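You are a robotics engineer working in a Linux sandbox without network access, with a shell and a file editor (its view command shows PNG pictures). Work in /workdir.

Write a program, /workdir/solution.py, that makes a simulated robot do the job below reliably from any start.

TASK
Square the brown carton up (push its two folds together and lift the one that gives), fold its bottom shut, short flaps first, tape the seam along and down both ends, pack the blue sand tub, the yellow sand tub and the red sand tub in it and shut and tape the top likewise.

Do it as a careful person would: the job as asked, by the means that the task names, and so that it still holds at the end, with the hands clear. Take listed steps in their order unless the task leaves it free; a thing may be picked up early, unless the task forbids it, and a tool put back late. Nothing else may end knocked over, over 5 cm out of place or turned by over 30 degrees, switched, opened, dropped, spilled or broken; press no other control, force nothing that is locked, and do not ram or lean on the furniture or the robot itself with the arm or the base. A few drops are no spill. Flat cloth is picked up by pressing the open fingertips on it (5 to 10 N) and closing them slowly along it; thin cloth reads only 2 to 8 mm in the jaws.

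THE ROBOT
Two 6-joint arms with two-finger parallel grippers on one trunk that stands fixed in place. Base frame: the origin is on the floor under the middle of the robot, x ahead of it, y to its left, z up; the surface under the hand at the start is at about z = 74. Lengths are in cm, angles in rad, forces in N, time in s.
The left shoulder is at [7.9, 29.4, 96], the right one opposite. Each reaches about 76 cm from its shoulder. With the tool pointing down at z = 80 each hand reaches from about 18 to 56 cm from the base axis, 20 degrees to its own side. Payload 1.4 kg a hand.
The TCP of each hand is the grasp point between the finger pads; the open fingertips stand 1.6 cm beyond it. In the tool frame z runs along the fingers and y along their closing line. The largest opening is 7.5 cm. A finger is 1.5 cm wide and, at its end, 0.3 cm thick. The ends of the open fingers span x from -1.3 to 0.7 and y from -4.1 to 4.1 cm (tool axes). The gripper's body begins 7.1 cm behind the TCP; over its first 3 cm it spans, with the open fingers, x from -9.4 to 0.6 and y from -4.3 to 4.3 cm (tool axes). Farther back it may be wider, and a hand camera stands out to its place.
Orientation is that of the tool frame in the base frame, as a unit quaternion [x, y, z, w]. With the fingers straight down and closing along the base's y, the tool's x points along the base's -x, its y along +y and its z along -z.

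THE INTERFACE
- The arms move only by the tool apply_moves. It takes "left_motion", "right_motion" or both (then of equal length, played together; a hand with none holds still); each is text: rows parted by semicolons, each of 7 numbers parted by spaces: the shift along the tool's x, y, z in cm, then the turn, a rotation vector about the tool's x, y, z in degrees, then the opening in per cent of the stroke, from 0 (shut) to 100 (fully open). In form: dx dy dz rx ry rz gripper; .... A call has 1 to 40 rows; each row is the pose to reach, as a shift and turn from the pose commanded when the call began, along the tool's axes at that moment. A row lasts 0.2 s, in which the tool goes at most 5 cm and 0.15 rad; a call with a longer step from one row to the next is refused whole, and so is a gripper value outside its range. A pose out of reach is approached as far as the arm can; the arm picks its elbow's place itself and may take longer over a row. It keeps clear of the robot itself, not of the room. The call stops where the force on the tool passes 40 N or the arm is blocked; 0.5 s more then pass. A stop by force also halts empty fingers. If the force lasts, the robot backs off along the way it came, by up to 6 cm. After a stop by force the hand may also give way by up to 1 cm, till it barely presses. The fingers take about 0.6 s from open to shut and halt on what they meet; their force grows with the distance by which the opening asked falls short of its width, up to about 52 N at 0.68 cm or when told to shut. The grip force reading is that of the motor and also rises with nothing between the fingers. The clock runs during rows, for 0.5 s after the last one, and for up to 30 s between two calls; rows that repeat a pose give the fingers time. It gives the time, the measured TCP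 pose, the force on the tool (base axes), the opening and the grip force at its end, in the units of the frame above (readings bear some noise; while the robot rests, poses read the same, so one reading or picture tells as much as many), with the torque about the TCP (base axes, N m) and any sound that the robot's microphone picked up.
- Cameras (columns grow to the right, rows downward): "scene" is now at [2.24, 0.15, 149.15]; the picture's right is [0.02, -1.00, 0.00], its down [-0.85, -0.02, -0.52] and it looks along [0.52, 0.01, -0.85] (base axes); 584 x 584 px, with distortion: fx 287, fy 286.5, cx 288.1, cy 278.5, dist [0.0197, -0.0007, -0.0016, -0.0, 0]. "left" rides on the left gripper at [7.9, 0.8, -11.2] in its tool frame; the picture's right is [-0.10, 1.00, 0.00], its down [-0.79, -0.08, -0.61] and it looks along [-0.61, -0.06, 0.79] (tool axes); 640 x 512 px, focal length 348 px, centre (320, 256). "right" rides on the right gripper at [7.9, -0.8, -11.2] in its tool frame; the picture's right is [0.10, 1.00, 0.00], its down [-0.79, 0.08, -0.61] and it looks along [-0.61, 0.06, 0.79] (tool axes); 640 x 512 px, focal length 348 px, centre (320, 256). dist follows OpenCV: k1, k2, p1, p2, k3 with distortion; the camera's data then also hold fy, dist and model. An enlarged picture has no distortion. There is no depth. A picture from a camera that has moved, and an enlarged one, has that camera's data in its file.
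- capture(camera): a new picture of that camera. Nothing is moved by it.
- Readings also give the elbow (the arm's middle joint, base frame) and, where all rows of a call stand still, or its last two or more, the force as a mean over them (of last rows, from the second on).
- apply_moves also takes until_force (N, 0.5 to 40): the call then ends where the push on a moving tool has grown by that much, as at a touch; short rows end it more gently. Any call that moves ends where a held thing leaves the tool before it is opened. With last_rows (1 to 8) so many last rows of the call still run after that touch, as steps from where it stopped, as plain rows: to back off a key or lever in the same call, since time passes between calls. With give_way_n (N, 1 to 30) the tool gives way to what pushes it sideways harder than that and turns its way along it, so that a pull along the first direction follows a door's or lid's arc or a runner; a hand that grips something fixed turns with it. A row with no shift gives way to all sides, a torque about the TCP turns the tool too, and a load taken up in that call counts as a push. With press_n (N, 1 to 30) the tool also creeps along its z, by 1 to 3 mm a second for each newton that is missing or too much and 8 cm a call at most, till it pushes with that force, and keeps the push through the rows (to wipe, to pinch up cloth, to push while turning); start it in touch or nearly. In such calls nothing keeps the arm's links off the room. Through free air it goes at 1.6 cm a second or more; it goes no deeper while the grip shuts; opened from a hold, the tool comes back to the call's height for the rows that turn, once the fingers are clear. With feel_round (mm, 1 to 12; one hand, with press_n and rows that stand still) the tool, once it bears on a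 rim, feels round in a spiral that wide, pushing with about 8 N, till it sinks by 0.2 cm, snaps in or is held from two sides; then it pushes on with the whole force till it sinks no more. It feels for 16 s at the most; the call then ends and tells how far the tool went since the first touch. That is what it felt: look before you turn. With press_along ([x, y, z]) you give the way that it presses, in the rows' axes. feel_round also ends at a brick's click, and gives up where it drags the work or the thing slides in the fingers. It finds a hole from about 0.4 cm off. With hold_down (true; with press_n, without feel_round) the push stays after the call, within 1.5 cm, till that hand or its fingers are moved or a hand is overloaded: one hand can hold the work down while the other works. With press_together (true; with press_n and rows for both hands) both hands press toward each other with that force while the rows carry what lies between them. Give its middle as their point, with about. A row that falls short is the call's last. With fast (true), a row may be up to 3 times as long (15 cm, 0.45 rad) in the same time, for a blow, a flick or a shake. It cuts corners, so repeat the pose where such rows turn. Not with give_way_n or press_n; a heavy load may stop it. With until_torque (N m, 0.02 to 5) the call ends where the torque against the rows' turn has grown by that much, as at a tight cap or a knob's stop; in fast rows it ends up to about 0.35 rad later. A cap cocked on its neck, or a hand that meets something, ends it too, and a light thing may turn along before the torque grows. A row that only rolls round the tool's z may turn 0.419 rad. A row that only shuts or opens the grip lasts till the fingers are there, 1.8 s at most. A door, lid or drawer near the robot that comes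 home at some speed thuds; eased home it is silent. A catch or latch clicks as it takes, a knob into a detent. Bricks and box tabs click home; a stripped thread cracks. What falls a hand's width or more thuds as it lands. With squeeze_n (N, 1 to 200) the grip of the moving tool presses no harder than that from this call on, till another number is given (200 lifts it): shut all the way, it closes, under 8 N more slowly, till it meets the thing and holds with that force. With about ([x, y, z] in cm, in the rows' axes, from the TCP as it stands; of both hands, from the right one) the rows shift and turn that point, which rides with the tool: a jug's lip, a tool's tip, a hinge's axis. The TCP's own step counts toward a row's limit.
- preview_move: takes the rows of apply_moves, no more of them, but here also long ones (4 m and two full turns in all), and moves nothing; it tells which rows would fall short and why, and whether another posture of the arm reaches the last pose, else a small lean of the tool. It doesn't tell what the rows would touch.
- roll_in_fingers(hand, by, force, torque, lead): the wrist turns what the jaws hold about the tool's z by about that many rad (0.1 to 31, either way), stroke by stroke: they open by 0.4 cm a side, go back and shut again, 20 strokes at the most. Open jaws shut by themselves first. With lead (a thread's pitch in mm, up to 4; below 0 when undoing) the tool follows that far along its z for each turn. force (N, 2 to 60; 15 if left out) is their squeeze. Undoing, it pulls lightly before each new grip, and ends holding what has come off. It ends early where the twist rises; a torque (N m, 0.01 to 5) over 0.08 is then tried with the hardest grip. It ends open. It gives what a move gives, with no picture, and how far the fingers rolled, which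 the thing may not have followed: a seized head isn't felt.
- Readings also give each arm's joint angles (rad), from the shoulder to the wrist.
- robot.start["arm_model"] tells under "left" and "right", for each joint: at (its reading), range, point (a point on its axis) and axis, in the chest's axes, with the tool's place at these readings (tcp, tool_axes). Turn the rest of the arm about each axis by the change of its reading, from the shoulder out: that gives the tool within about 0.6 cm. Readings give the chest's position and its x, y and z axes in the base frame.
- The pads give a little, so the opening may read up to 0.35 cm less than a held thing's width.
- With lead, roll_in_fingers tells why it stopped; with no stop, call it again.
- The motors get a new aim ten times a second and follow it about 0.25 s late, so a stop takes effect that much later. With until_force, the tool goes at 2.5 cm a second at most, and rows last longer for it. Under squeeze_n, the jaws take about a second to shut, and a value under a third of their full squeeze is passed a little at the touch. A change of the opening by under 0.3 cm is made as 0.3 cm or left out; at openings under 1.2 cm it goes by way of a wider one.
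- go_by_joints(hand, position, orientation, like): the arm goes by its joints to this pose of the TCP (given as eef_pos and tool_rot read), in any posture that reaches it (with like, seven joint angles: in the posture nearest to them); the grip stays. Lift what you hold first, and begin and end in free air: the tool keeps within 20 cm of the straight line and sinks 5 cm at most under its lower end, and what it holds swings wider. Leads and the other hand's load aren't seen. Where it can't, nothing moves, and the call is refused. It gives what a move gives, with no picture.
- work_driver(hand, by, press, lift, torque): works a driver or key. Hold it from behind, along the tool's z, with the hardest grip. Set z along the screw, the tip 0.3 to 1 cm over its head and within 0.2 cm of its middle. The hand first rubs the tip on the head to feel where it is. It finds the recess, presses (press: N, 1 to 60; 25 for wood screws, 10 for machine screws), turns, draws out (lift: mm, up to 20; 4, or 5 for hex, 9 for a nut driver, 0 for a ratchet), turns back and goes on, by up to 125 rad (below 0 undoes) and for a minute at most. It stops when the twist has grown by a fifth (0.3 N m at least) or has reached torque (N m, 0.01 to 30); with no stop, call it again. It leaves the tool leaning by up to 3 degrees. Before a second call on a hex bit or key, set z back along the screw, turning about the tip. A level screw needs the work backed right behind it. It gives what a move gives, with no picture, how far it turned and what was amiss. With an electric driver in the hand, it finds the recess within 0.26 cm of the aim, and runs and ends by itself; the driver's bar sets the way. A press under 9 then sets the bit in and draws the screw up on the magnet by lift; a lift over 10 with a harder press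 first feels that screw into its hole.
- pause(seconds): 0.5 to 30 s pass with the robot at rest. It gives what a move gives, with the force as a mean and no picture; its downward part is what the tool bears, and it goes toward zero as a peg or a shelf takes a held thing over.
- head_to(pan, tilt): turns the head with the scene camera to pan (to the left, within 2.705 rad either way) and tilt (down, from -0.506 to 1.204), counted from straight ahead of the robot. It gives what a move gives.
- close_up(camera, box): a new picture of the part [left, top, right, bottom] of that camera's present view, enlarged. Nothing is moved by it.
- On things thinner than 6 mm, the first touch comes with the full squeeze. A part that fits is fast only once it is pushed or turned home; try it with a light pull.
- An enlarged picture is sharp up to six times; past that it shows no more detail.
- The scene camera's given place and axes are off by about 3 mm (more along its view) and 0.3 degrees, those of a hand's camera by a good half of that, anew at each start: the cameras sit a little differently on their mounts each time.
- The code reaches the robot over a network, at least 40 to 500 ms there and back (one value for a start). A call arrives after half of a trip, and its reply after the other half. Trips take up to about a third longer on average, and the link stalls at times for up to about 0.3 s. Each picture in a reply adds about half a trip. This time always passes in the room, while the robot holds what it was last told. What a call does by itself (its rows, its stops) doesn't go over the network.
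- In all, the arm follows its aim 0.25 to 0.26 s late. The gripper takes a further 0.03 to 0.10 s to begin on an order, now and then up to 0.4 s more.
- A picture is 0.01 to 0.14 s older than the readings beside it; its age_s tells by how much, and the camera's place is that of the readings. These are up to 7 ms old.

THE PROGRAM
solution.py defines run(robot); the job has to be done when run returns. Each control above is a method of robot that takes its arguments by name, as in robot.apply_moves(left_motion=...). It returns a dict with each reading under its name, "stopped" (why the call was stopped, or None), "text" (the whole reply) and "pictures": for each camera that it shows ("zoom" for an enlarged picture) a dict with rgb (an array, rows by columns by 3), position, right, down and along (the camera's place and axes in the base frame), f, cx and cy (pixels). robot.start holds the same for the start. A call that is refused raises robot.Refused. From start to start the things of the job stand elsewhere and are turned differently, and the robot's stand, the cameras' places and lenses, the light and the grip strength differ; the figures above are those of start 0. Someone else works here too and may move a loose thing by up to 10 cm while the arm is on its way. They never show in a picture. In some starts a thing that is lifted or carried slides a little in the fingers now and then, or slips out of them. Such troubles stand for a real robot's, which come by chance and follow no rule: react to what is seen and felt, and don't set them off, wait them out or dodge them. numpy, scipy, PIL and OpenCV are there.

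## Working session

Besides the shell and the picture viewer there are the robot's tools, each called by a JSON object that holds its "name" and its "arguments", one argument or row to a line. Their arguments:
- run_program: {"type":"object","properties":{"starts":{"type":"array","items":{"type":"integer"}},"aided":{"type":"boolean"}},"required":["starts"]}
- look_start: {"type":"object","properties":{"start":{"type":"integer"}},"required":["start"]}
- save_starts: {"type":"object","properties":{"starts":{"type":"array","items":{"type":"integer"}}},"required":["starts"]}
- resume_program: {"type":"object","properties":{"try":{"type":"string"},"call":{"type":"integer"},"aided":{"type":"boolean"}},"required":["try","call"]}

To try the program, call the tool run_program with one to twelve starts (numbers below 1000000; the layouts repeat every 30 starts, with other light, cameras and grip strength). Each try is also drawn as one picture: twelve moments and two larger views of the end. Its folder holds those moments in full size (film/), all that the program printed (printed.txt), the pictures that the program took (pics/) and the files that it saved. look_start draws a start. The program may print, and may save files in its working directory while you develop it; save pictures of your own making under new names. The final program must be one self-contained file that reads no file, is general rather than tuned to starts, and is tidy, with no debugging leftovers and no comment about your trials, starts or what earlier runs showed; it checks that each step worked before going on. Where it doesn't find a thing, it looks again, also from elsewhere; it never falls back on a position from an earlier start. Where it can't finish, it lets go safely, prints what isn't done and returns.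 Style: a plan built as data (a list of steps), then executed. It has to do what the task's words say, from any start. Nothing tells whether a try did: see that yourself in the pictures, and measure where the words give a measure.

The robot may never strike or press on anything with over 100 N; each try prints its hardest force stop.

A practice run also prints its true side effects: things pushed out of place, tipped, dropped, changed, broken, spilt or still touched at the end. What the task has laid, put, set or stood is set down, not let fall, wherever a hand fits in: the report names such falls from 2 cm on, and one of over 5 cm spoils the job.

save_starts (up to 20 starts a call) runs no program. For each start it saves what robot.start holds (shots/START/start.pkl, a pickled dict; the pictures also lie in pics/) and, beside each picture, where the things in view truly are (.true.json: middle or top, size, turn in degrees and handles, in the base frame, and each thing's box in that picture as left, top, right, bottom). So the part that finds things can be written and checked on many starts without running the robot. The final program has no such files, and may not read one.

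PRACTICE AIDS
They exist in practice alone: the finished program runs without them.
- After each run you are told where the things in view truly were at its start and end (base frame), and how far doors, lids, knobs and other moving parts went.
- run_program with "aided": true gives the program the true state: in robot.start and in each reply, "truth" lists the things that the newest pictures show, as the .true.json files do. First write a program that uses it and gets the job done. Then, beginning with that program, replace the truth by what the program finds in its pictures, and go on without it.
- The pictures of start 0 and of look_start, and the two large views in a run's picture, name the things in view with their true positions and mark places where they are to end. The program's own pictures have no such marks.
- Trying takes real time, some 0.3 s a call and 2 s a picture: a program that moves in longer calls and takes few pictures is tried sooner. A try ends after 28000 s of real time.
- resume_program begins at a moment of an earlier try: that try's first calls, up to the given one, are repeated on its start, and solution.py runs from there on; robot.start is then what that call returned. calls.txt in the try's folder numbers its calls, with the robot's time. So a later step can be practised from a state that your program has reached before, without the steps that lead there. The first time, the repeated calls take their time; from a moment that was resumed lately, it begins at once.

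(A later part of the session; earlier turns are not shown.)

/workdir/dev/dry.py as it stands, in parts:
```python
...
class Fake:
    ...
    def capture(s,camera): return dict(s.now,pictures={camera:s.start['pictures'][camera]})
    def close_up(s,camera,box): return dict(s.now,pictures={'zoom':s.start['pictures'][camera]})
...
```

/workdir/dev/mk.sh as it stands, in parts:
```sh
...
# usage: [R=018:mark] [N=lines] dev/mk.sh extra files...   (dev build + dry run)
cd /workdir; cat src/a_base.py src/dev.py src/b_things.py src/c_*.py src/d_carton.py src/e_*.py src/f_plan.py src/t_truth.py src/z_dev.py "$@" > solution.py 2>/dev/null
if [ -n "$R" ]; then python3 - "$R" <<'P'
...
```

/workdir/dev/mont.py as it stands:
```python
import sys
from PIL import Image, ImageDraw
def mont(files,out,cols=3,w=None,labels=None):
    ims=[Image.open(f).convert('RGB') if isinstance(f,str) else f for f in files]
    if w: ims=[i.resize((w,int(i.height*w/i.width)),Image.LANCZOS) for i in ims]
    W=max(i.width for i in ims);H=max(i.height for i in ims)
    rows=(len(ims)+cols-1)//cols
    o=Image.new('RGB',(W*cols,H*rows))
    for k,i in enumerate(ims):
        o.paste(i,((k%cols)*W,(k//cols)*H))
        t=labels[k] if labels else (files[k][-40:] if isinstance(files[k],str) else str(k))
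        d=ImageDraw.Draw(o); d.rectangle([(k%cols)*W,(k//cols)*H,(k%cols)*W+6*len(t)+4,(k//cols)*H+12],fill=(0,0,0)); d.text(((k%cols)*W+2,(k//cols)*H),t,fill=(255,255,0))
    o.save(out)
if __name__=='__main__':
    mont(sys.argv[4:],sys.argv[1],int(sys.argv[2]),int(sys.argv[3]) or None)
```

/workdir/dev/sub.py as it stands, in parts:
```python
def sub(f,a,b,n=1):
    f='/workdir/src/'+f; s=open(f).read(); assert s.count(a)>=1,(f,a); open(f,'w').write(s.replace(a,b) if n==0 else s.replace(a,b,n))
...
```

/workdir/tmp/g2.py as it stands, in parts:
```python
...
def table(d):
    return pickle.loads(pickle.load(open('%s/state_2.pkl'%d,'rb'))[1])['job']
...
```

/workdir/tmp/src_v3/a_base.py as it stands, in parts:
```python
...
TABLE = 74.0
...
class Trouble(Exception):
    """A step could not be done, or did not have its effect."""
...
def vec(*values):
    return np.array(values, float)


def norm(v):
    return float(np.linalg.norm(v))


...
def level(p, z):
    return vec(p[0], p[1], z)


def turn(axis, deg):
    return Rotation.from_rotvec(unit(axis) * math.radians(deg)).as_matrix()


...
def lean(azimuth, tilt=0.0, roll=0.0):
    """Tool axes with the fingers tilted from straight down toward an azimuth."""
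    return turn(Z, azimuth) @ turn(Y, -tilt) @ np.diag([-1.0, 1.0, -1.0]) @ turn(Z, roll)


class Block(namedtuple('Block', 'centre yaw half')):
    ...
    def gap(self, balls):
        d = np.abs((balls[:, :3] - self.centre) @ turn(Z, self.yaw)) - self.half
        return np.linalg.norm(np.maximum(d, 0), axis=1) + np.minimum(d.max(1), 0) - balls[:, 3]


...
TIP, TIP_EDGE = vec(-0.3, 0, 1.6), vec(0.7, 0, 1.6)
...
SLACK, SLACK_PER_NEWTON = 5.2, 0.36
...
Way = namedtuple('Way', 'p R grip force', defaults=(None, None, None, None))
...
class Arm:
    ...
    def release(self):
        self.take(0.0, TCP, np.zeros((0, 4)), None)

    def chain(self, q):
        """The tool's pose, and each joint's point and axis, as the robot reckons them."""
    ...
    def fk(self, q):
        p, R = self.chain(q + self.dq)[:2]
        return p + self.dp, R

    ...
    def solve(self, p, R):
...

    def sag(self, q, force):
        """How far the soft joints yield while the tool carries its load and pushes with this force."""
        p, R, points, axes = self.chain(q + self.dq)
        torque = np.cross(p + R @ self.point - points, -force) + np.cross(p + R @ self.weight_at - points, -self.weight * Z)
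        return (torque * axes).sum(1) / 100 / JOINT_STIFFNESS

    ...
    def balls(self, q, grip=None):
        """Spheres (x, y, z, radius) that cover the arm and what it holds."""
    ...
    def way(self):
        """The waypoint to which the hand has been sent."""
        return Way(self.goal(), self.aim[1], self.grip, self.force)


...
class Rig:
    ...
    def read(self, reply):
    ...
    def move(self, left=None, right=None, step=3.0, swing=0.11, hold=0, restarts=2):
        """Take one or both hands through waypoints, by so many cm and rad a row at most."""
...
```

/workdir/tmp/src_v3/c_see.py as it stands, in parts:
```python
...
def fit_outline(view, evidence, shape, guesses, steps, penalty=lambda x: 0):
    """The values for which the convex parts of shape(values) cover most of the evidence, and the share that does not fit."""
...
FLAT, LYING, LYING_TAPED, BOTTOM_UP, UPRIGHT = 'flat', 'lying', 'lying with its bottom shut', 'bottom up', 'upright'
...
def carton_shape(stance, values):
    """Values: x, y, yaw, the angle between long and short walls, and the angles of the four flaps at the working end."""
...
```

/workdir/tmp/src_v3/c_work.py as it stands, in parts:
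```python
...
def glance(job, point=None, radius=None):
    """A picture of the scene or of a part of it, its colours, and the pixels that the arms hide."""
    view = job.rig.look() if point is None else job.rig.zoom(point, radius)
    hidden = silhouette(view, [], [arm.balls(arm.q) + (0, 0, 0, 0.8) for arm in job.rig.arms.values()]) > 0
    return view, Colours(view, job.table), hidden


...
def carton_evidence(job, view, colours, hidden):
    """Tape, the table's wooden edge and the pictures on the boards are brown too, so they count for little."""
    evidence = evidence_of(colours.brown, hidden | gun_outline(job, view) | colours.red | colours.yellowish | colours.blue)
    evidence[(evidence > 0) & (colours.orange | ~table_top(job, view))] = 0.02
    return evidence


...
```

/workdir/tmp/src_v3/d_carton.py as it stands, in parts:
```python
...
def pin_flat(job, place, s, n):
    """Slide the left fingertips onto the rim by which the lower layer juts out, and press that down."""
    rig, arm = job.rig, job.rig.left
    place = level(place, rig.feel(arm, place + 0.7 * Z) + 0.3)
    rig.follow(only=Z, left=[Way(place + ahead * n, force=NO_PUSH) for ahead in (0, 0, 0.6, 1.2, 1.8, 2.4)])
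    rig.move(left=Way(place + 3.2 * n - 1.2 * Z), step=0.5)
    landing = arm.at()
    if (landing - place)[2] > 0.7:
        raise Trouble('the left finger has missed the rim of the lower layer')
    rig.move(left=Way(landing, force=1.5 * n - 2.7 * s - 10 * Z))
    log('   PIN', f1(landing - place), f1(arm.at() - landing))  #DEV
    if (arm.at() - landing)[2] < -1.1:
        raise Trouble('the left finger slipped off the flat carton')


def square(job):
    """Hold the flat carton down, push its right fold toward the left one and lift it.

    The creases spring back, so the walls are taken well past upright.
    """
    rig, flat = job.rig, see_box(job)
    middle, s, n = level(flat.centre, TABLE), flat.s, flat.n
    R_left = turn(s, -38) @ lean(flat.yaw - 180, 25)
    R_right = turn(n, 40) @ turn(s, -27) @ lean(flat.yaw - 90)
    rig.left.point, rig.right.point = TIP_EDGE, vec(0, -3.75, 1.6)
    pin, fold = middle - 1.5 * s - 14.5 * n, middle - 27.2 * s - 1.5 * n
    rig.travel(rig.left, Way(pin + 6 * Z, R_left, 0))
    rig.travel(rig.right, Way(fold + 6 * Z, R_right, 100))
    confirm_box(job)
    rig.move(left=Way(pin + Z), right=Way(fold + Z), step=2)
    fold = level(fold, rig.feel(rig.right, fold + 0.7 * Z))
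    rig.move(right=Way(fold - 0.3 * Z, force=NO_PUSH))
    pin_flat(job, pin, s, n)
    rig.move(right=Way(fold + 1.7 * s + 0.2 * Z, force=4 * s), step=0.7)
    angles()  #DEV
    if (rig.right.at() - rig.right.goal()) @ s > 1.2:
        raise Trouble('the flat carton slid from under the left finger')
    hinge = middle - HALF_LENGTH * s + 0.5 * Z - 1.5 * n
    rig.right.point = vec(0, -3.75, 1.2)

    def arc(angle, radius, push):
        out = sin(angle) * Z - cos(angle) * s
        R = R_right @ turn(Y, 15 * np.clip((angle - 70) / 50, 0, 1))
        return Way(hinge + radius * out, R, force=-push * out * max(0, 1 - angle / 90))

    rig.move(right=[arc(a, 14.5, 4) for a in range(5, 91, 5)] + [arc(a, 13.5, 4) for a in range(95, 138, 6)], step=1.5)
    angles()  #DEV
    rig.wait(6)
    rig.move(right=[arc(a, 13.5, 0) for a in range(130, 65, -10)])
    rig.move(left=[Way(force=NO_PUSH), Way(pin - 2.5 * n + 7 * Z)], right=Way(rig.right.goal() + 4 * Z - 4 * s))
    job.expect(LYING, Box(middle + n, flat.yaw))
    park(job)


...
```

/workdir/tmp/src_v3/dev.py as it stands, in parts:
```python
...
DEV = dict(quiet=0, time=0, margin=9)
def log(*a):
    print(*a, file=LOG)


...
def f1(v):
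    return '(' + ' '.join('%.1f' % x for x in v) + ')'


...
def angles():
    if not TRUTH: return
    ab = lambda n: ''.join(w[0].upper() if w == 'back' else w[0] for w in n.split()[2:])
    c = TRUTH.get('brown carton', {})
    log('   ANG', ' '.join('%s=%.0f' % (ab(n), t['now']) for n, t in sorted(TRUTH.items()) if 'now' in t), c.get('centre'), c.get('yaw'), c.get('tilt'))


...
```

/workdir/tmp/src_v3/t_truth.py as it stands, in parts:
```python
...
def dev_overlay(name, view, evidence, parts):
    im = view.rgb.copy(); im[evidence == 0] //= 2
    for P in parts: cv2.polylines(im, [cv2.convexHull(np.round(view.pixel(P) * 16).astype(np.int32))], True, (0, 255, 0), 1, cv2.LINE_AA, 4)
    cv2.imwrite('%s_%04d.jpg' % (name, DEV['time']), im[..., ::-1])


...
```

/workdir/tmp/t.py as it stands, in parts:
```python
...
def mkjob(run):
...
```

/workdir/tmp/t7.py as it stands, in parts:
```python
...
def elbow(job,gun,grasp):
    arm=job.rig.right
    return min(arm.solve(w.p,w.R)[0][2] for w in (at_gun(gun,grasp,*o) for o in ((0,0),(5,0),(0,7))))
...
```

```bash
cd /workdir && grep -n "def carton_axes" -B14 -A48 src/*.py | cut -d- -f3- | cut -c1-170; grep -n "^def outline_misfit" -B14 -A40 src/*.py | cut -d- -f3- | cut -c1-170; grep -n "def dev_overlay" -A14 src/*.py | cut -c1-200
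cat > tmp/t9.py <<'E'
import sys; sys.argv=sys.argv[:1]
exec(open('/workdir/tmp/t.py').read())
for run in ('111_start77','111_start74','111_start83','111_start78'):
    job=mkjob(run); flat=job.flat; s,n=flat.s,flat.n; arm=job.rig.left; arm.point=TIP_EDGE; arm.release()
    for tilt in (25,30,35,40):
        RR=turn(s,-38)@lean(flat.yaw-180,tilt)
        pin=flat.centre+(-1.5-.7)*s+(-11.3+.5)*n
        q,m=arm.solve(pin-RR@TIP_EDGE,RR); r=[]
        for side in (2.7,3.5):
            force=1.5*n-side*s-10*Z
            for share in np.linspace(1,.3,15):
                p,_=arm.chain(np.clip(q-arm.sag(q,share*force),arm.low+.01,arm.high-.01))[:2]
                if norm(p-arm.fk(q)[0])<SLACK+SLACK_PER_NEWTON*norm(share*force): break
            r.append('%.2f'%share)
        b=arm.balls(q,0)
        print(run,tilt,np.round(q,2),*r,'low',np.round(np.sort((b[:,2]-b[:,3]-74)[6:])[:3],1),{k:round(v.gap(b[6:]).min(),1) for k,v in job.rig.blocks.items() if k in('tray','red','blue','yellow')})
E
./py tmp/t9.py
```

```text
def largest_patch(mask, least=1):
    labels, count = ndimage.label(ndimage.binary_opening(mask, iterations=least))
    if not count:
        raise Trouble('nothing of the colour sought is in view')
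    return labels == 1 + np.bincount(labels.ravel())[1:].argmax()


# The carton's stances, and the angle between its long and short walls in each.
FLAT, LYING, LYING_TAPED, BOTTOM_UP, UPRIGHT = 'flat', 'lying', 'lying with its bottom shut', 'bottom up', 'upright'
SKEWS = {FLAT: 2, LYING: 90, LYING_TAPED: 90, BOTTOM_UP: 90, UPRIGHT: 90}
NEAR, FAR, LEFT, RIGHT = range(4)


src/c_see.py:118:def carton_axes(stance, x, y, yaw, skew):
    """The carton's middle, and the directions of its long walls, of its short walls and toward its working end."""
    s, n = toward(yaw), toward(yaw - 90)
    if stance in (BOTTOM_UP, UPRIGHT):
        return vec(x, y, TABLE + HALF_HEIGHT + (FLAP + 0.1 if stance == BOTTOM_UP else BOARD)), s, sin(skew) * n - cos(skew) * s, Z
    across = sin(skew) * Z - cos(skew) * s
    return vec(x, y, TABLE + BOARD) + HALF_WIDTH * across, s, across, -n


def carton_flaps(middle, s, across, up, angles):
    """The corners of the near, far, left and right flap at one end: two at the crease, then two at the free edge."""
    over, beside = unit(across - s * (across @ s)), unit(s - across * (across @ s))
    long = [(side * HALF_WIDTH * across, -side * over, 10.7 * s, HALF_HEIGHT) for side in (-1, 1)]
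    short = [(side * HALF_LENGTH * s, -side * beside, 7.2 * across, HALF_HEIGHT - BOARD) for side in (1, -1)]
    flaps = []
    for (wall, inward, half, height), angle in zip(long + short, angles):
        crease = middle + wall - BOARD / 2 * inward + height * up
        edge = crease + FLAP * (cos(angle) * up + sin(angle) * inward)
        flaps.append(np.array([crease - half, crease + half, edge + half, edge - half]))
    return flaps


def carton_shape(stance, values):
    """Values: x, y, yaw, the angle between long and short walls, and the angles of the four flaps at the working end."""
    middle, s, across, up = carton_axes(stance, *values[:4])
    walls = cuboid(middle, (END, SIDE, HALF_HEIGHT), np.array([s, across, up])) if stance != FLAT else \
        cuboid(middle, (HALF_LENGTH + HALF_WIDTH, 0.55, HALF_HEIGHT), np.array([s, Z, up]))
    parts = [walls] + carton_flaps(middle, s, across, up, values[4:])
    if stance in (FLAT, LYING, BOTTOM_UP):
        parts += carton_flaps(middle, s, across, -up, (0, 0, 0, 0))
    return parts


def in_sight(eye, points, sheets):
    """Which points no sheet hides; a sheet is a parallelogram."""
    free = np.ones(len(points), bool)
    for a, b, _, d in sheets:
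        normal = np.cross(b - a, d - a)
        share = (a - eye) @ normal / ((points - eye) @ normal + 1e-9)
        place = (eye + share[:, None] * (points - eye) - a) @ np.linalg.pinv(np.array([b - a, d - a]))
        free &= (share > 0.995) | (np.abs(place - 0.5).max(1) > 0.5)
    return free


def flap_angles(view, light, evidence, stance, values, which):
    """The angles at which the flaps' free edges lie best on edges in the picture."""
    slope = np.dstack([cv2.Sobel(light, cv2.CV_32F, *order) for order in ((1, 0), (0, 1))]) * (evidence != 0)[..., None]
    axes = carton_axes(stance, *values[:4])
    walls = [np.array([a, b, b - 10 * axes[3], a - 10 * axes[3]]) for a, b, _, _ in carton_flaps(*axes, values[4:])]
    def lid(self, colour):
        """Cardboard in deep shade is as red as a lid, but much darker."""
        return dict(blue=self.blue, yellow=self.yellow, red=self.red & (self.light > -1.1))[colour]

    def tub(self, colour):
        return dict(blue=self.bluish, yellow=self.yellowish, red=self.reddish)[colour]


def evidence_within(view, evidence, parts):
    """Evidence is 1 where a thing seems to be, -1 where it is not, and 0 where that cannot be told."""
    inside = silhouette(view, parts)
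    return cv2.mean(evidence, inside)[0] * cv2.countNonZero(inside)


src/c_see.py:73:def outline_misfit(view, evidence, parts):
    return 1 - evidence_within(view, evidence, parts) / (np.maximum(evidence, 0).sum() + 1)


def fit_outline(view, evidence, shape, guesses, steps, penalty=lambda x: 0):
    """The values for which the convex parts of shape(values) cover most of the evidence, and the share that does not fit."""
    total = np.maximum(evidence, 0).sum() + 1

    def misfit(x):
        return 1 - evidence_within(view, evidence, shape(x)) / total + penalty(x)

    def descend(x, size, rounds):
        options = dict(initial_simplex=np.vstack([x, x + size * np.diag(steps)]), maxfev=rounds * len(x), xatol=0.03, fatol=1e-4)
        return minimize(misfit, x, method='Nelder-Mead', options=options)

    best = min((descend(x, 1.5, 25) for x in sorted(guesses, key=misfit)[:3]), key=lambda fit: fit.fun)
    for size in (-1, 0.4):
        best = descend(best.x, size, 45)
    return best.x, best.fun


def evidence_of(mask, hidden):
    return np.where(hidden, 0, np.where(mask, 1, -1)).astype(np.float32)


def plan_view(view, image, z, x_range, y_range, cell=0.25):
    """An image laid out on a level plane, and the place of each of its cells."""
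    x, y = np.meshgrid(np.arange(*x_range, cell), np.arange(*y_range, cell), indexing='ij')
    places = np.stack([x, y, np.full_like(x, z)], -1)
    return view.sample(image.astype(np.float32), places), places


def largest_patch(mask, least=1):
    labels, count = ndimage.label(ndimage.binary_opening(mask, iterations=least))
    if not count:
        raise Trouble('nothing of the colour sought is in view')
    return labels == 1 + np.bincount(labels.ravel())[1:].argmax()


# The carton's stances, and the angle between its long and short walls in each.
FLAT, LYING, LYING_TAPED, BOTTOM_UP, UPRIGHT = 'flat', 'lying', 'lying with its bottom shut', 'bottom up', 'upright'
src/t_truth.py:44:def dev_overlay(name, view, evidence, parts):
src/t_truth.py-45-    im = view.rgb.copy(); im[evidence == 0] //= 2
src/t_truth.py-46-    for P in parts: cv2.polylines(im, [cv2.convexHull(np.round(view.pixel(P) * 16).astype(np.int32))], True, (0, 255, 0), 1, cv2.LINE_AA, 4)
src/t_truth.py-47-    cv2.imwrite('%s_%04d.jpg' % (name, DEV['time']), im[..., ::-1])
src/t_truth.py-48-
src/t_truth.py-49-
src/t_truth.py-50-def dev_seen(name, p, yaw=None):
src/t_truth.py-51-    t = DEV.get('fresh', {}).get(name)
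src/t_truth.py-52-    log('   SEEN', name, DEV.pop('like', ''), f1(p[:2]), '' if t is None else 'err ' + f1(np.array(p[:2]) - t['centre'][:2]) + ('' if yaw is None else ' %.1f' % (yaw - t['yaw'])))
src/t_truth.py-53-
src/t_truth.py-54-
src/t_truth.py-55-def gun_truth(job, seam):
src/t_truth.py-56-    t = DEV.get('fresh', {}).get('red tape gun')
src/t_truth.py-57-    if t and not DEV.get('dry'):
src/t_truth.py-58-        p, R = seam.arm.fk(seam.arm.q)
111_start77 25 [ 1.    1.61  0.3   0.66  1.77 -0.83] 1.00 1.00 low [1.9 2.7 3.5] {'tray': np.float64(8.5), 'blue': np.float64(13.7), 'yellow': np.float64(13.0), 'red': np.float64(20.6)}
111_start77 30 [ 0.98  1.45  0.59  0.4   1.69 -0.86] 0.75 0.85 low [3.8 4.4 4.9] {'tray': np.float64(7.8), 'blue': np.float64(13.6), 'yellow': np.float64(11.9), 'red': np.float64(19.9)}
111_start77 35 [ 0.96  1.35  0.82  0.21  1.61 -0.88] 0.65 0.75 low [3.5 3.6 4.8] {'tray': np.float64(6.5), 'blue': np.float64(12.7), 'yellow': np.float64(10.9), 'red': np.float64(18.9)}
111_start77 40 [ 0.94  1.3   0.96  0.06  1.53 -0.89] 0.60 0.70 low [2.5 3.2 4.7] {'tray': np.float64(5.2), 'blue': np.float64(11.9), 'yellow': np.float64(9.9), 'red': np.float64(18.0)}
111_start74 25 [ 1.13  1.44  0.55  0.44  1.9  -0.65] 1.00 1.00 low [4.  4.9 5.3] {'tray': np.float64(8.4), 'blue': np.float64(16.1), 'yellow': np.float64(13.1), 'red': np.float64(21.6)}
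111_start74 30 [ 1.12  1.31  0.84  0.2   1.83 -0.68] 1.00 1.00 low [3.8 4.4 4.9] {'tray': np.float64(7.1), 'blue': np.float64(15.0), 'yellow': np.float64(12.1), 'red': np.float64(20.6)}
111_start74 35 [ 1.1   1.25  1.02  0.03  1.76 -0.7 ] 1.00 1.00 low [3.5 3.6 4.8] {'tray': np.float64(5.9), 'blue': np.float64(13.9), 'yellow': np.float64(11.1), 'red': np.float64(19.6)}
111_start74 40 [ 1.08  1.2   1.15 -0.12  1.68 -0.72] 0.95 1.00 low [2.5 3.2 4.7] {'tray': np.float64(4.7), 'blue': np.float64(13.0), 'yellow': np.float64(10.2), 'red': np.float64(18.6)}
111_start83 25 [ 1.14  1.36  0.73  0.33  1.89 -0.74] 1.00 1.00 low [4.  4.9 5.3] {'tray': np.float64(8.0), 'blue': np.float64(16.7), 'yellow': np.float64(12.8), 'red': np.float64(21.7)}
111_start83 30 [ 1.13  1.27  0.95  0.13  1.82 -0.77] 1.00 1.00 low [3.8 4.4 4.9] {'tray': np.float64(6.7), 'blue': np.float64(15.6), 'yellow': np.float64(11.8), 'red': np.float64(20.7)}
111_start83 35 [ 1.11  1.21  1.11 -0.04  1.75 -0.8 ] 1.00 1.00 low [3.5 3.6 4.8] {'tray': np.float64(5.4), 'blue': np.float64(14.6), 'yellow': np.float64(10.8), 'red': np.float64(19.7)}
111_start83 40 [ 1.09  1.17  1.23 -0.19  1.67 -0.82] 1.00 1.00 low [2.5 3.2 4.7] {'tray': np.float64(4.1), 'blue': np.float64(13.7), 'yellow': np.float64(9.9), 'red': np.float64(18.7)}
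111_start78 25 [ 1.12  1.14  1.18  0.05  1.91 -0.74] 1.00 1.00 low [4.  4.9 5.3] {'tray': np.float64(10.3), 'blue': np.float64(19.4), 'yellow': np.float64(15.1), 'red': np.float64(24.3)}
111_start78 30 [ 1.1   1.09  1.31 -0.1   1.84 -0.77] 1.00 1.00 low [3.8 4.4 4.9] {'tray': np.float64(9.0), 'blue': np.float64(18.3), 'yellow': np.float64(14.0), 'red': np.float64(23.2)}
111_start78 35 [ 1.08  1.06  1.42 -0.24  1.76 -0.8 ] 1.00 1.00 low [3.5 3.6 4.8] {'tray': np.float64(7.7), 'blue': np.float64(17.4), 'yellow': np.float64(13.0), 'red': np.float64(22.1)}
111_start78 40 [ 1.06  1.04  1.51 -0.37  1.68 -0.82] 1.00 1.00 low [2.5 3.2 4.7] {'tray': np.float64(6.5), 'blue': np.float64(16.6), 'yellow': np.float64(12.0), 'red': np.float64(21.2)}
```

```bash
cd /workdir && cat > solution.py <<'E'
def run(robot):
    s = robot.start
    for k in s:
        if k.startswith(('left_', 'right_')): print(k, s[k])
    r = robot.capture(camera='left')
    r = robot.capture(camera='scene')
    robot.close_up(camera='scene', box=[220, 210, 400, 390])
    robot.close_up(camera='left', box=[200, 200, 440, 440])
E
grep -h -B1 "PIN" runs/1[01]*_start*/log.txt | grep -o "\*[01]\.[0-9]*" | sort | uniq -c
```

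```text
      2 *0.75
      1 *0.80
     36 *1.00
```

{"name": "resume_program", "arguments": {
  "try": "118_start197",
  "call": 202,
  "aided": true
}}

```text
start 197: the program ran to its end; ended at 390 s after 4 calls; force stops 0; side effects: sand carton front bottom is still touched; picture: runs/120_start197/film.png
truly, at the start (base frame, cm): blue sand tub middle [49.8, 7.0, 76.5], turned -88.0 degrees; brown carton inside top [49.9, -22.3, 81.8], turned -105.0 degrees; yellow sand tub middle [55.7, -0.9, 76.5], turned -51.0 degrees; red sand tub middle [58.8, 8.5, 76.5], turned -81.0 degrees; brown carton front bottom flap middle [45.7, -21.2, 74.2], turned to 0.0 degrees (shut 90.0, open 0.0); brown carton back bottom flap middle [41.7, -35.6, 75.1], turned to 0.0 degrees (shut 90.0, open 0.0); brown carton left bottom flap middle [47.0, -17.9, 74.8], turned to 0.0 degrees (shut 90.0, open 0.0); brown carton back wall middle [50.3, -38.0, 75.1], turned to 178.0 degrees (shut 90.0, open 0.0); brown carton left wall middle [55.2, -20.1, 74.8], turned to 2.0 degrees (shut 90.0, open 0.0); folded yellow t-shirt middle [56.8, 30.8, 77.1], turned -89.0 degrees; folded yellow t-shirt middle [57.9, 30.1, 75.0], turned -91.0 degrees; brown carton left top flap middle [63.3, -22.3, 74.8], turned to 0.0 degrees (shut 90.0, open 0.0); brown carton front top flap middle [62.8, -25.8, 74.2], turned to 0.0 degrees (shut 90.0, open 0.0); brown carton back top flap middle [58.9, -40.3, 75.1], turned to 0.0 degrees (shut 90.0, open 0.0)
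truly, at the end (base frame, cm): blue sand tub middle [49.8, 7.1, 76.5], turned -89.0 degrees; brown carton inside top [54.2, -21.5, 81.9], turned -92.0 degrees; yellow sand tub middle [55.8, -0.2, 76.5], turned -52.0 degrees; red sand tub middle [58.8, 8.6, 76.5], turned -82.0 degrees; brown carton front bottom flap middle [49.8, -21.3, 74.2], turned to -0.1 degrees (shut 90.0, open 0.0); brown carton left bottom flap middle [50.3, -17.8, 74.9], turned to -0.3 degrees (shut 90.0, open 0.0); brown carton right wall middle [58.1, -40.1, 74.4], turned to 2.0 degrees (shut 90.0, open 0.0); brown carton right bottom flap middle [49.6, -39.8, 74.4], turned to 0.0 degrees (shut 90.0, open 0.0); brown carton back wall middle [58.2, -36.6, 75.1], turned to 178.0 degrees (shut 90.0, open 0.0); brown carton back bottom flap middle [49.3, -36.3, 75.1], turned to 0.4 degrees (shut 90.0, open 0.0); brown carton right top flap middle [66.6, -40.4, 74.4], turned to -0.0 degrees (shut 90.0, open 0.0); brown carton left wall middle [58.8, -18.1, 74.8], turned to 2.0 degrees (shut 90.0, open 0.0); brown carton back top flap middle [67.1, -36.9, 75.1], turned to 0.0 degrees (shut 90.0, open 0.0); red tape gun middle [70.8, -53.2, 76.9], turned 5.0 degrees; brown carton front top flap middle [67.6, -21.9, 74.2], turned to 0.0 degrees (shut 90.0, open 0.0); brown carton left top flap middle [67.3, -18.4, 74.8], turned to 0.0 degrees (shut 90.0, open 0.0)
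truly, parts that move: brown carton front bottom flap turns from 90 (shut) to 0 (open) degrees: 0 at the start, -0.1 to 0.1 on the way, -0.1 at the end; brown carton back bottom flap turns from 90 (shut) to 0 (open) degrees: 0 at the start, 0 to 0.4 on the way, 0.4 at the end; brown carton left bottom flap turns from 90 (shut) to 0 (open) degrees: 0 at the start, -0.5 to 0.4 on the way, -0.3 at the end; brown carton back wall turns from 90 (shut) to 0 (open) degrees: 178 at the start, 178 to 178 on the way, 178 at the end; brown carton left wall turns from 90 (shut) to 0 (open) degrees: 2 at the start, 2 to 2 on the way, 2 at the end; brown carton left top flap turns from 90 (shut) to 0 (open) degrees: 0 at the start, 0 to 0 on the way, 0 at the end; brown carton front top flap turns from 90 (shut) to 0 (open) degrees: 0 at the start, 0 to 0 on the way, 0 at the end; brown carton back top flap turns from 90 (shut) to 0 (open) degrees: 0 at the start, 0 to 0 on the way, 0 at the end
left_eef_pos [47.0, -22.42, 76.04]
left_tool_rot [0.726, 0.581, 0.062, 0.362]
left_ft_force [-7.1, 10.5, 14.2]
left_wrist_torque [-0.11, -0.19, 0.01]
left_width 0.0
left_grip_force 38.9
left_joint angles [1.004, 1.426, 0.0, 0.569, 0.414, 1.759, -0.86]
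left_elbow [21.1, 6.3, 99.79]
right_eef_pos [54.28, -46.21, 77.86]
right_tool_rot [0.08, 0.916, 0.315, 0.234]
right_ft_force [-2.5, 1.4, 1.1]
right_wrist_torque [0.03, 0.03, 0.0]
right_width 7.46
right_grip_force 0.1
right_joint angles [-0.539, 1.161, 0.0, 0.983, 0.806, 0.784, -0.286]
right_elbow [28.5, -43.49, 106.48]
```

```bash
cd /workdir && cp tmp/final_v3.py solution.py; ls runs/120_start197/pics | grep png; ./py dev/mont.py tmp/m.png 3 600 $(ls runs/120_start197/pics/*left.png | tail -1) runs/120_start197/pics/*zoom.png
```

```text
239_left.png
240_scene.png
241_zoom.png
242_zoom.png
```

View /workdir/tmp/m.png

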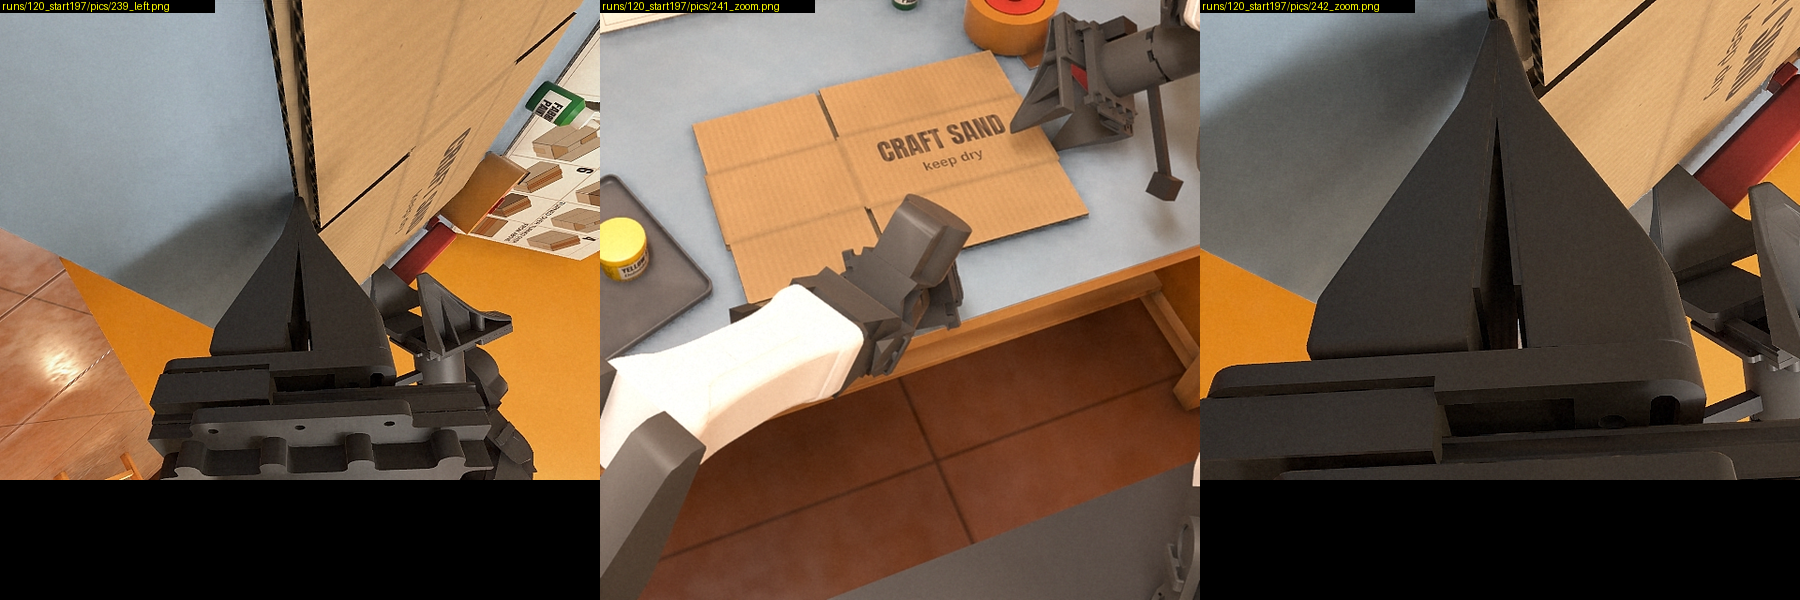

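```bash
cd /workdir && cat dev/sub.py; cat > tmp/e.py <<'E'
from sub import *
sub('src/d_carton.py', '''    middle, s, n = level(flat.centre, TABLE), flat.s, flat.n
    R_left = turn(s, -38) @ lean(flat.yaw - 180, 25)
    R_right = turn(n, 40) @ turn(s, -27) @ lean(flat.yaw - 90)
    rig.left.point, rig.right.point = TIP_EDGE, vec(0, -3.75, 1.6)
    pin, fold = middle - 1.5 * s - 14.5 * n, middle - 27.2 * s - 1.5 * n
''', '''    middle, s, n = level(flat.centre, TABLE), flat.s, flat.n
    rig.left.point, rig.right.point = TIP_EDGE, vec(0, -3.75, 1.6)
    pin, fold = middle - 1.5 * s - 14.5 * n, middle - 27.2 * s - 1.5 * n
    R_left = max((turn(s, -38) @ lean(flat.yaw - 180, tilt) for tilt in (25, 30, 35, 40)),
                 key=lambda R: min(0.9, rig.left.elbow(Way(pin + 3.2 * n, R))))
    log('   ELBOW %.2f' % rig.left.elbow(Way(pin + 3.2 * n, R_left)), f1(R_left[:, 2] * 10))  #DEV
    R_right = turn(n, 40) @ turn(s, -27) @ lean(flat.yaw - 90)
''')
sub('src/d_carton.py', '''    rig.move(right=[arc(a, 14.5, 4) for a in range(5, 91, 5)] + [arc(a, 13.5, 4) for a in range(95, 138, 6)], step=1.5)
''', '''    rig.move(right=[arc(a, 14.5, 4) for a in range(5, 31, 5)], step=1.5)
    confirm_opening(job, 30)
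    rig.move(right=[arc(a, 14.5, 4) for a in range(35, 91, 5)] + [arc(a, 13.5, 4) for a in range(95, 138, 6)], step=1.5)
''')
sub('src/d_carton.py', '''def square(job):
''', '''def confirm_opening(job, skew):
    """Make sure that the carton opens as its fold is lifted, or the hand would shove it across the table."""
    view, colours, hidden = glance(job, job.rig.blocks['carton'].centre, 26)
    expected = np.r_[job.carton[:3], skew]
    values, misfit = fit_outline(view, carton_evidence(job, view, colours, hidden),
                                 lambda values: carton_shape(LYING, np.r_[values, 0, 0, 0, 0]), [expected], (1, 1, 4, 4))
    log('   OPENING', f1(values - expected), 'misfit %.2f' % misfit); angles()  #DEV
    dev_overlay('opening', view, carton_evidence(job, view, colours, hidden), carton_shape(LYING, np.r_[values, 0, 0, 0, 0]))  #DEV
    if values[3] < skew - 15 or abs(values[1] - expected[1]) > 2:
        raise Trouble('the flat carton does not open')


def square(job):
''')
sub('src/d_carton.py', "    rig.move(left=Way(landing, force=1.5 * n - 2.7 * s - 10 * Z))\n", "    rig.move(left=Way(landing, force=1.5 * n - 2.7 * s - 10 * Z))\n    if DEV.get('pins'): rig.move(left=Way(landing, force=DEV['pins'].pop(0) / 10 * (1.5 * n - 2.7 * s - 10 * Z)))  #DEV\n")
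sub('src/a_base.py', '''    def sag(self, q, force):
''', '''    def elbow(self, way):
        """How far the elbow is bent at a waypoint. A stretched arm keeps its height badly."""
        return self.solve(way.p - way.R @ self.point, way.R)[0][2]

    def sag(self, q, force):
''')
E
PYTHONPATH=dev ./py tmp/e.py && printf "STOP, DEV_ONCE = 4, 4\nATTEMPTS = 6\nDEV['pins'] = [2, 3.5, 5, 6.5]\n" > tmp/o.py && dev/mk.sh tmp/o.py
```

```text
def sub(f,a,b,n=1):
    f='/workdir/src/'+f; s=open(f).read(); assert s.count(a)>=1,(f,a); open(f,'w').write(s.replace(a,b) if n==0 else s.replace(a,b,n))
def between(f,a,b,new):
    f='/workdir/src/'+f; s=open(f).read(); i=s.index(a); j=s.index(b,i) if b else len(s); open(f,'w').write(s[:i]+new+s[j:])Traceback (most recent call last):
  File "/workdir/tmp/e.py", line 2, in <module>
    sub('src/d_carton.py', '''    middle, s, n = level(flat.centre, TABLE), flat.s, flat.n
    ~~~^^^^^^^^^^^^^^^^^^^^^^^^^^^^^^^^^^^^^^^^^^^^^^^^^^^^^^^^^^^^^^^^^^^^^^^^^^^^^^^^^^^
        R_left = turn(s, -38) @ lean(flat.yaw - 180, 25)
        ^^^^^^^^^^^^^^^^^^^^^^^^^^^^^^^^^^^^^^^^^^^^^^^^
    ...<9 lines>...
        R_right = turn(n, 40) @ turn(s, -27) @ lean(flat.yaw - 90)
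        ^^^^^^^^^^^^^^^^^^^^^^^^^^^^^^^^^^^^^^^^^^^^^^^^^^^^^^^^^^
    ''')
    ^^^^
  File "/workdir/dev/sub.py", line 2, in sub
    f='/workdir/src/'+f; s=open(f).read(); assert s.count(a)>=1,(f,a); open(f,'w').write(s.replace(a,b) if n==0 else s.replace(a,b,n))
                           ~~~~^^^
FileNotFoundError: [Errno 2] No such file or directory: '/workdir/src/src/d_carton.py'
```

```bash
cd /workdir && cat tmp/e.py && md5sum solution.py tmp/final_v3.py && diff -r src tmp/src_v3 && echo same
```

```text
from sub import *
sub('src/d_carton.py', '''    middle, s, n = level(flat.centre, TABLE), flat.s, flat.n
    R_left = turn(s, -38) @ lean(flat.yaw - 180, 25)
    R_right = turn(n, 40) @ turn(s, -27) @ lean(flat.yaw - 90)
    rig.left.point, rig.right.point = TIP_EDGE, vec(0, -3.75, 1.6)
    pin, fold = middle - 1.5 * s - 14.5 * n, middle - 27.2 * s - 1.5 * n
''', '''    middle, s, n = level(flat.centre, TABLE), flat.s, flat.n
    rig.left.point, rig.right.point = TIP_EDGE, vec(0, -3.75, 1.6)
    pin, fold = middle - 1.5 * s - 14.5 * n, middle - 27.2 * s - 1.5 * n
    R_left = max((turn(s, -38) @ lean(flat.yaw - 180, tilt) for tilt in (25, 30, 35, 40)),
                 key=lambda R: min(0.9, rig.left.elbow(Way(pin + 3.2 * n, R))))
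    log('   ELBOW %.2f' % rig.left.elbow(Way(pin + 3.2 * n, R_left)), f1(R_left[:, 2] * 10))  #DEV
    R_right = turn(n, 40) @ turn(s, -27) @ lean(flat.yaw - 90)
''')
sub('src/d_carton.py', '''    rig.move(right=[arc(a, 14.5, 4) for a in range(5, 91, 5)] + [arc(a, 13.5, 4) for a in range(95, 138, 6)], step=1.5)
''', '''    rig.move(right=[arc(a, 14.5, 4) for a in range(5, 31, 5)], step=1.5)
    confirm_opening(job, 30)
    rig.move(right=[arc(a, 14.5, 4) for a in range(35, 91, 5)] + [arc(a, 13.5, 4) for a in range(95, 138, 6)], step=1.5)
''')
sub('src/d_carton.py', '''def square(job):
''', '''def confirm_opening(job, skew):
    """Make sure that the carton opens as its fold is lifted, or the hand would shove it across the table."""
    view, colours, hidden = glance(job, job.rig.blocks['carton'].centre, 26)
    expected = np.r_[job.carton[:3], skew]
    values, misfit = fit_outline(view, carton_evidence(job, view, colours, hidden),
                                 lambda values: carton_shape(LYING, np.r_[values, 0, 0, 0, 0]), [expected], (1, 1, 4, 4))
    log('   OPENING', f1(values - expected), 'misfit %.2f' % misfit); angles()  #DEV
    dev_overlay('opening', view, carton_evidence(job, view, colours, hidden), carton_shape(LYING, np.r_[values, 0, 0, 0, 0]))  #DEV
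    if values[3] < skew - 15 or abs(values[1] - expected[1]) > 2:
        raise Trouble('the flat carton does not open')


def square(job):
''')
sub('src/d_carton.py', "    rig.move(left=Way(landing, force=1.5 * n - 2.7 * s - 10 * Z))\n", "    rig.move(left=Way(landing, force=1.5 * n - 2.7 * s - 10 * Z))\n    if DEV.get('pins'): rig.move(left=Way(landing, force=DEV['pins'].pop(0) / 10 * (1.5 * n - 2.7 * s - 10 * Z)))  #DEV\n")
sub('src/a_base.py', '''    def sag(self, q, force):
''', '''    def elbow(self, way):
        """How far the elbow is bent at a waypoint. A stretched arm keeps its height badly."""
        return self.solve(way.p - way.R @ self.point, way.R)[0][2]

    def sag(self, q, force):
''')
1ca903707d345b7cd74ddc18150362fb  solution.py
1ca903707d345b7cd74ddc18150362fb  tmp/final_v3.py
same
```

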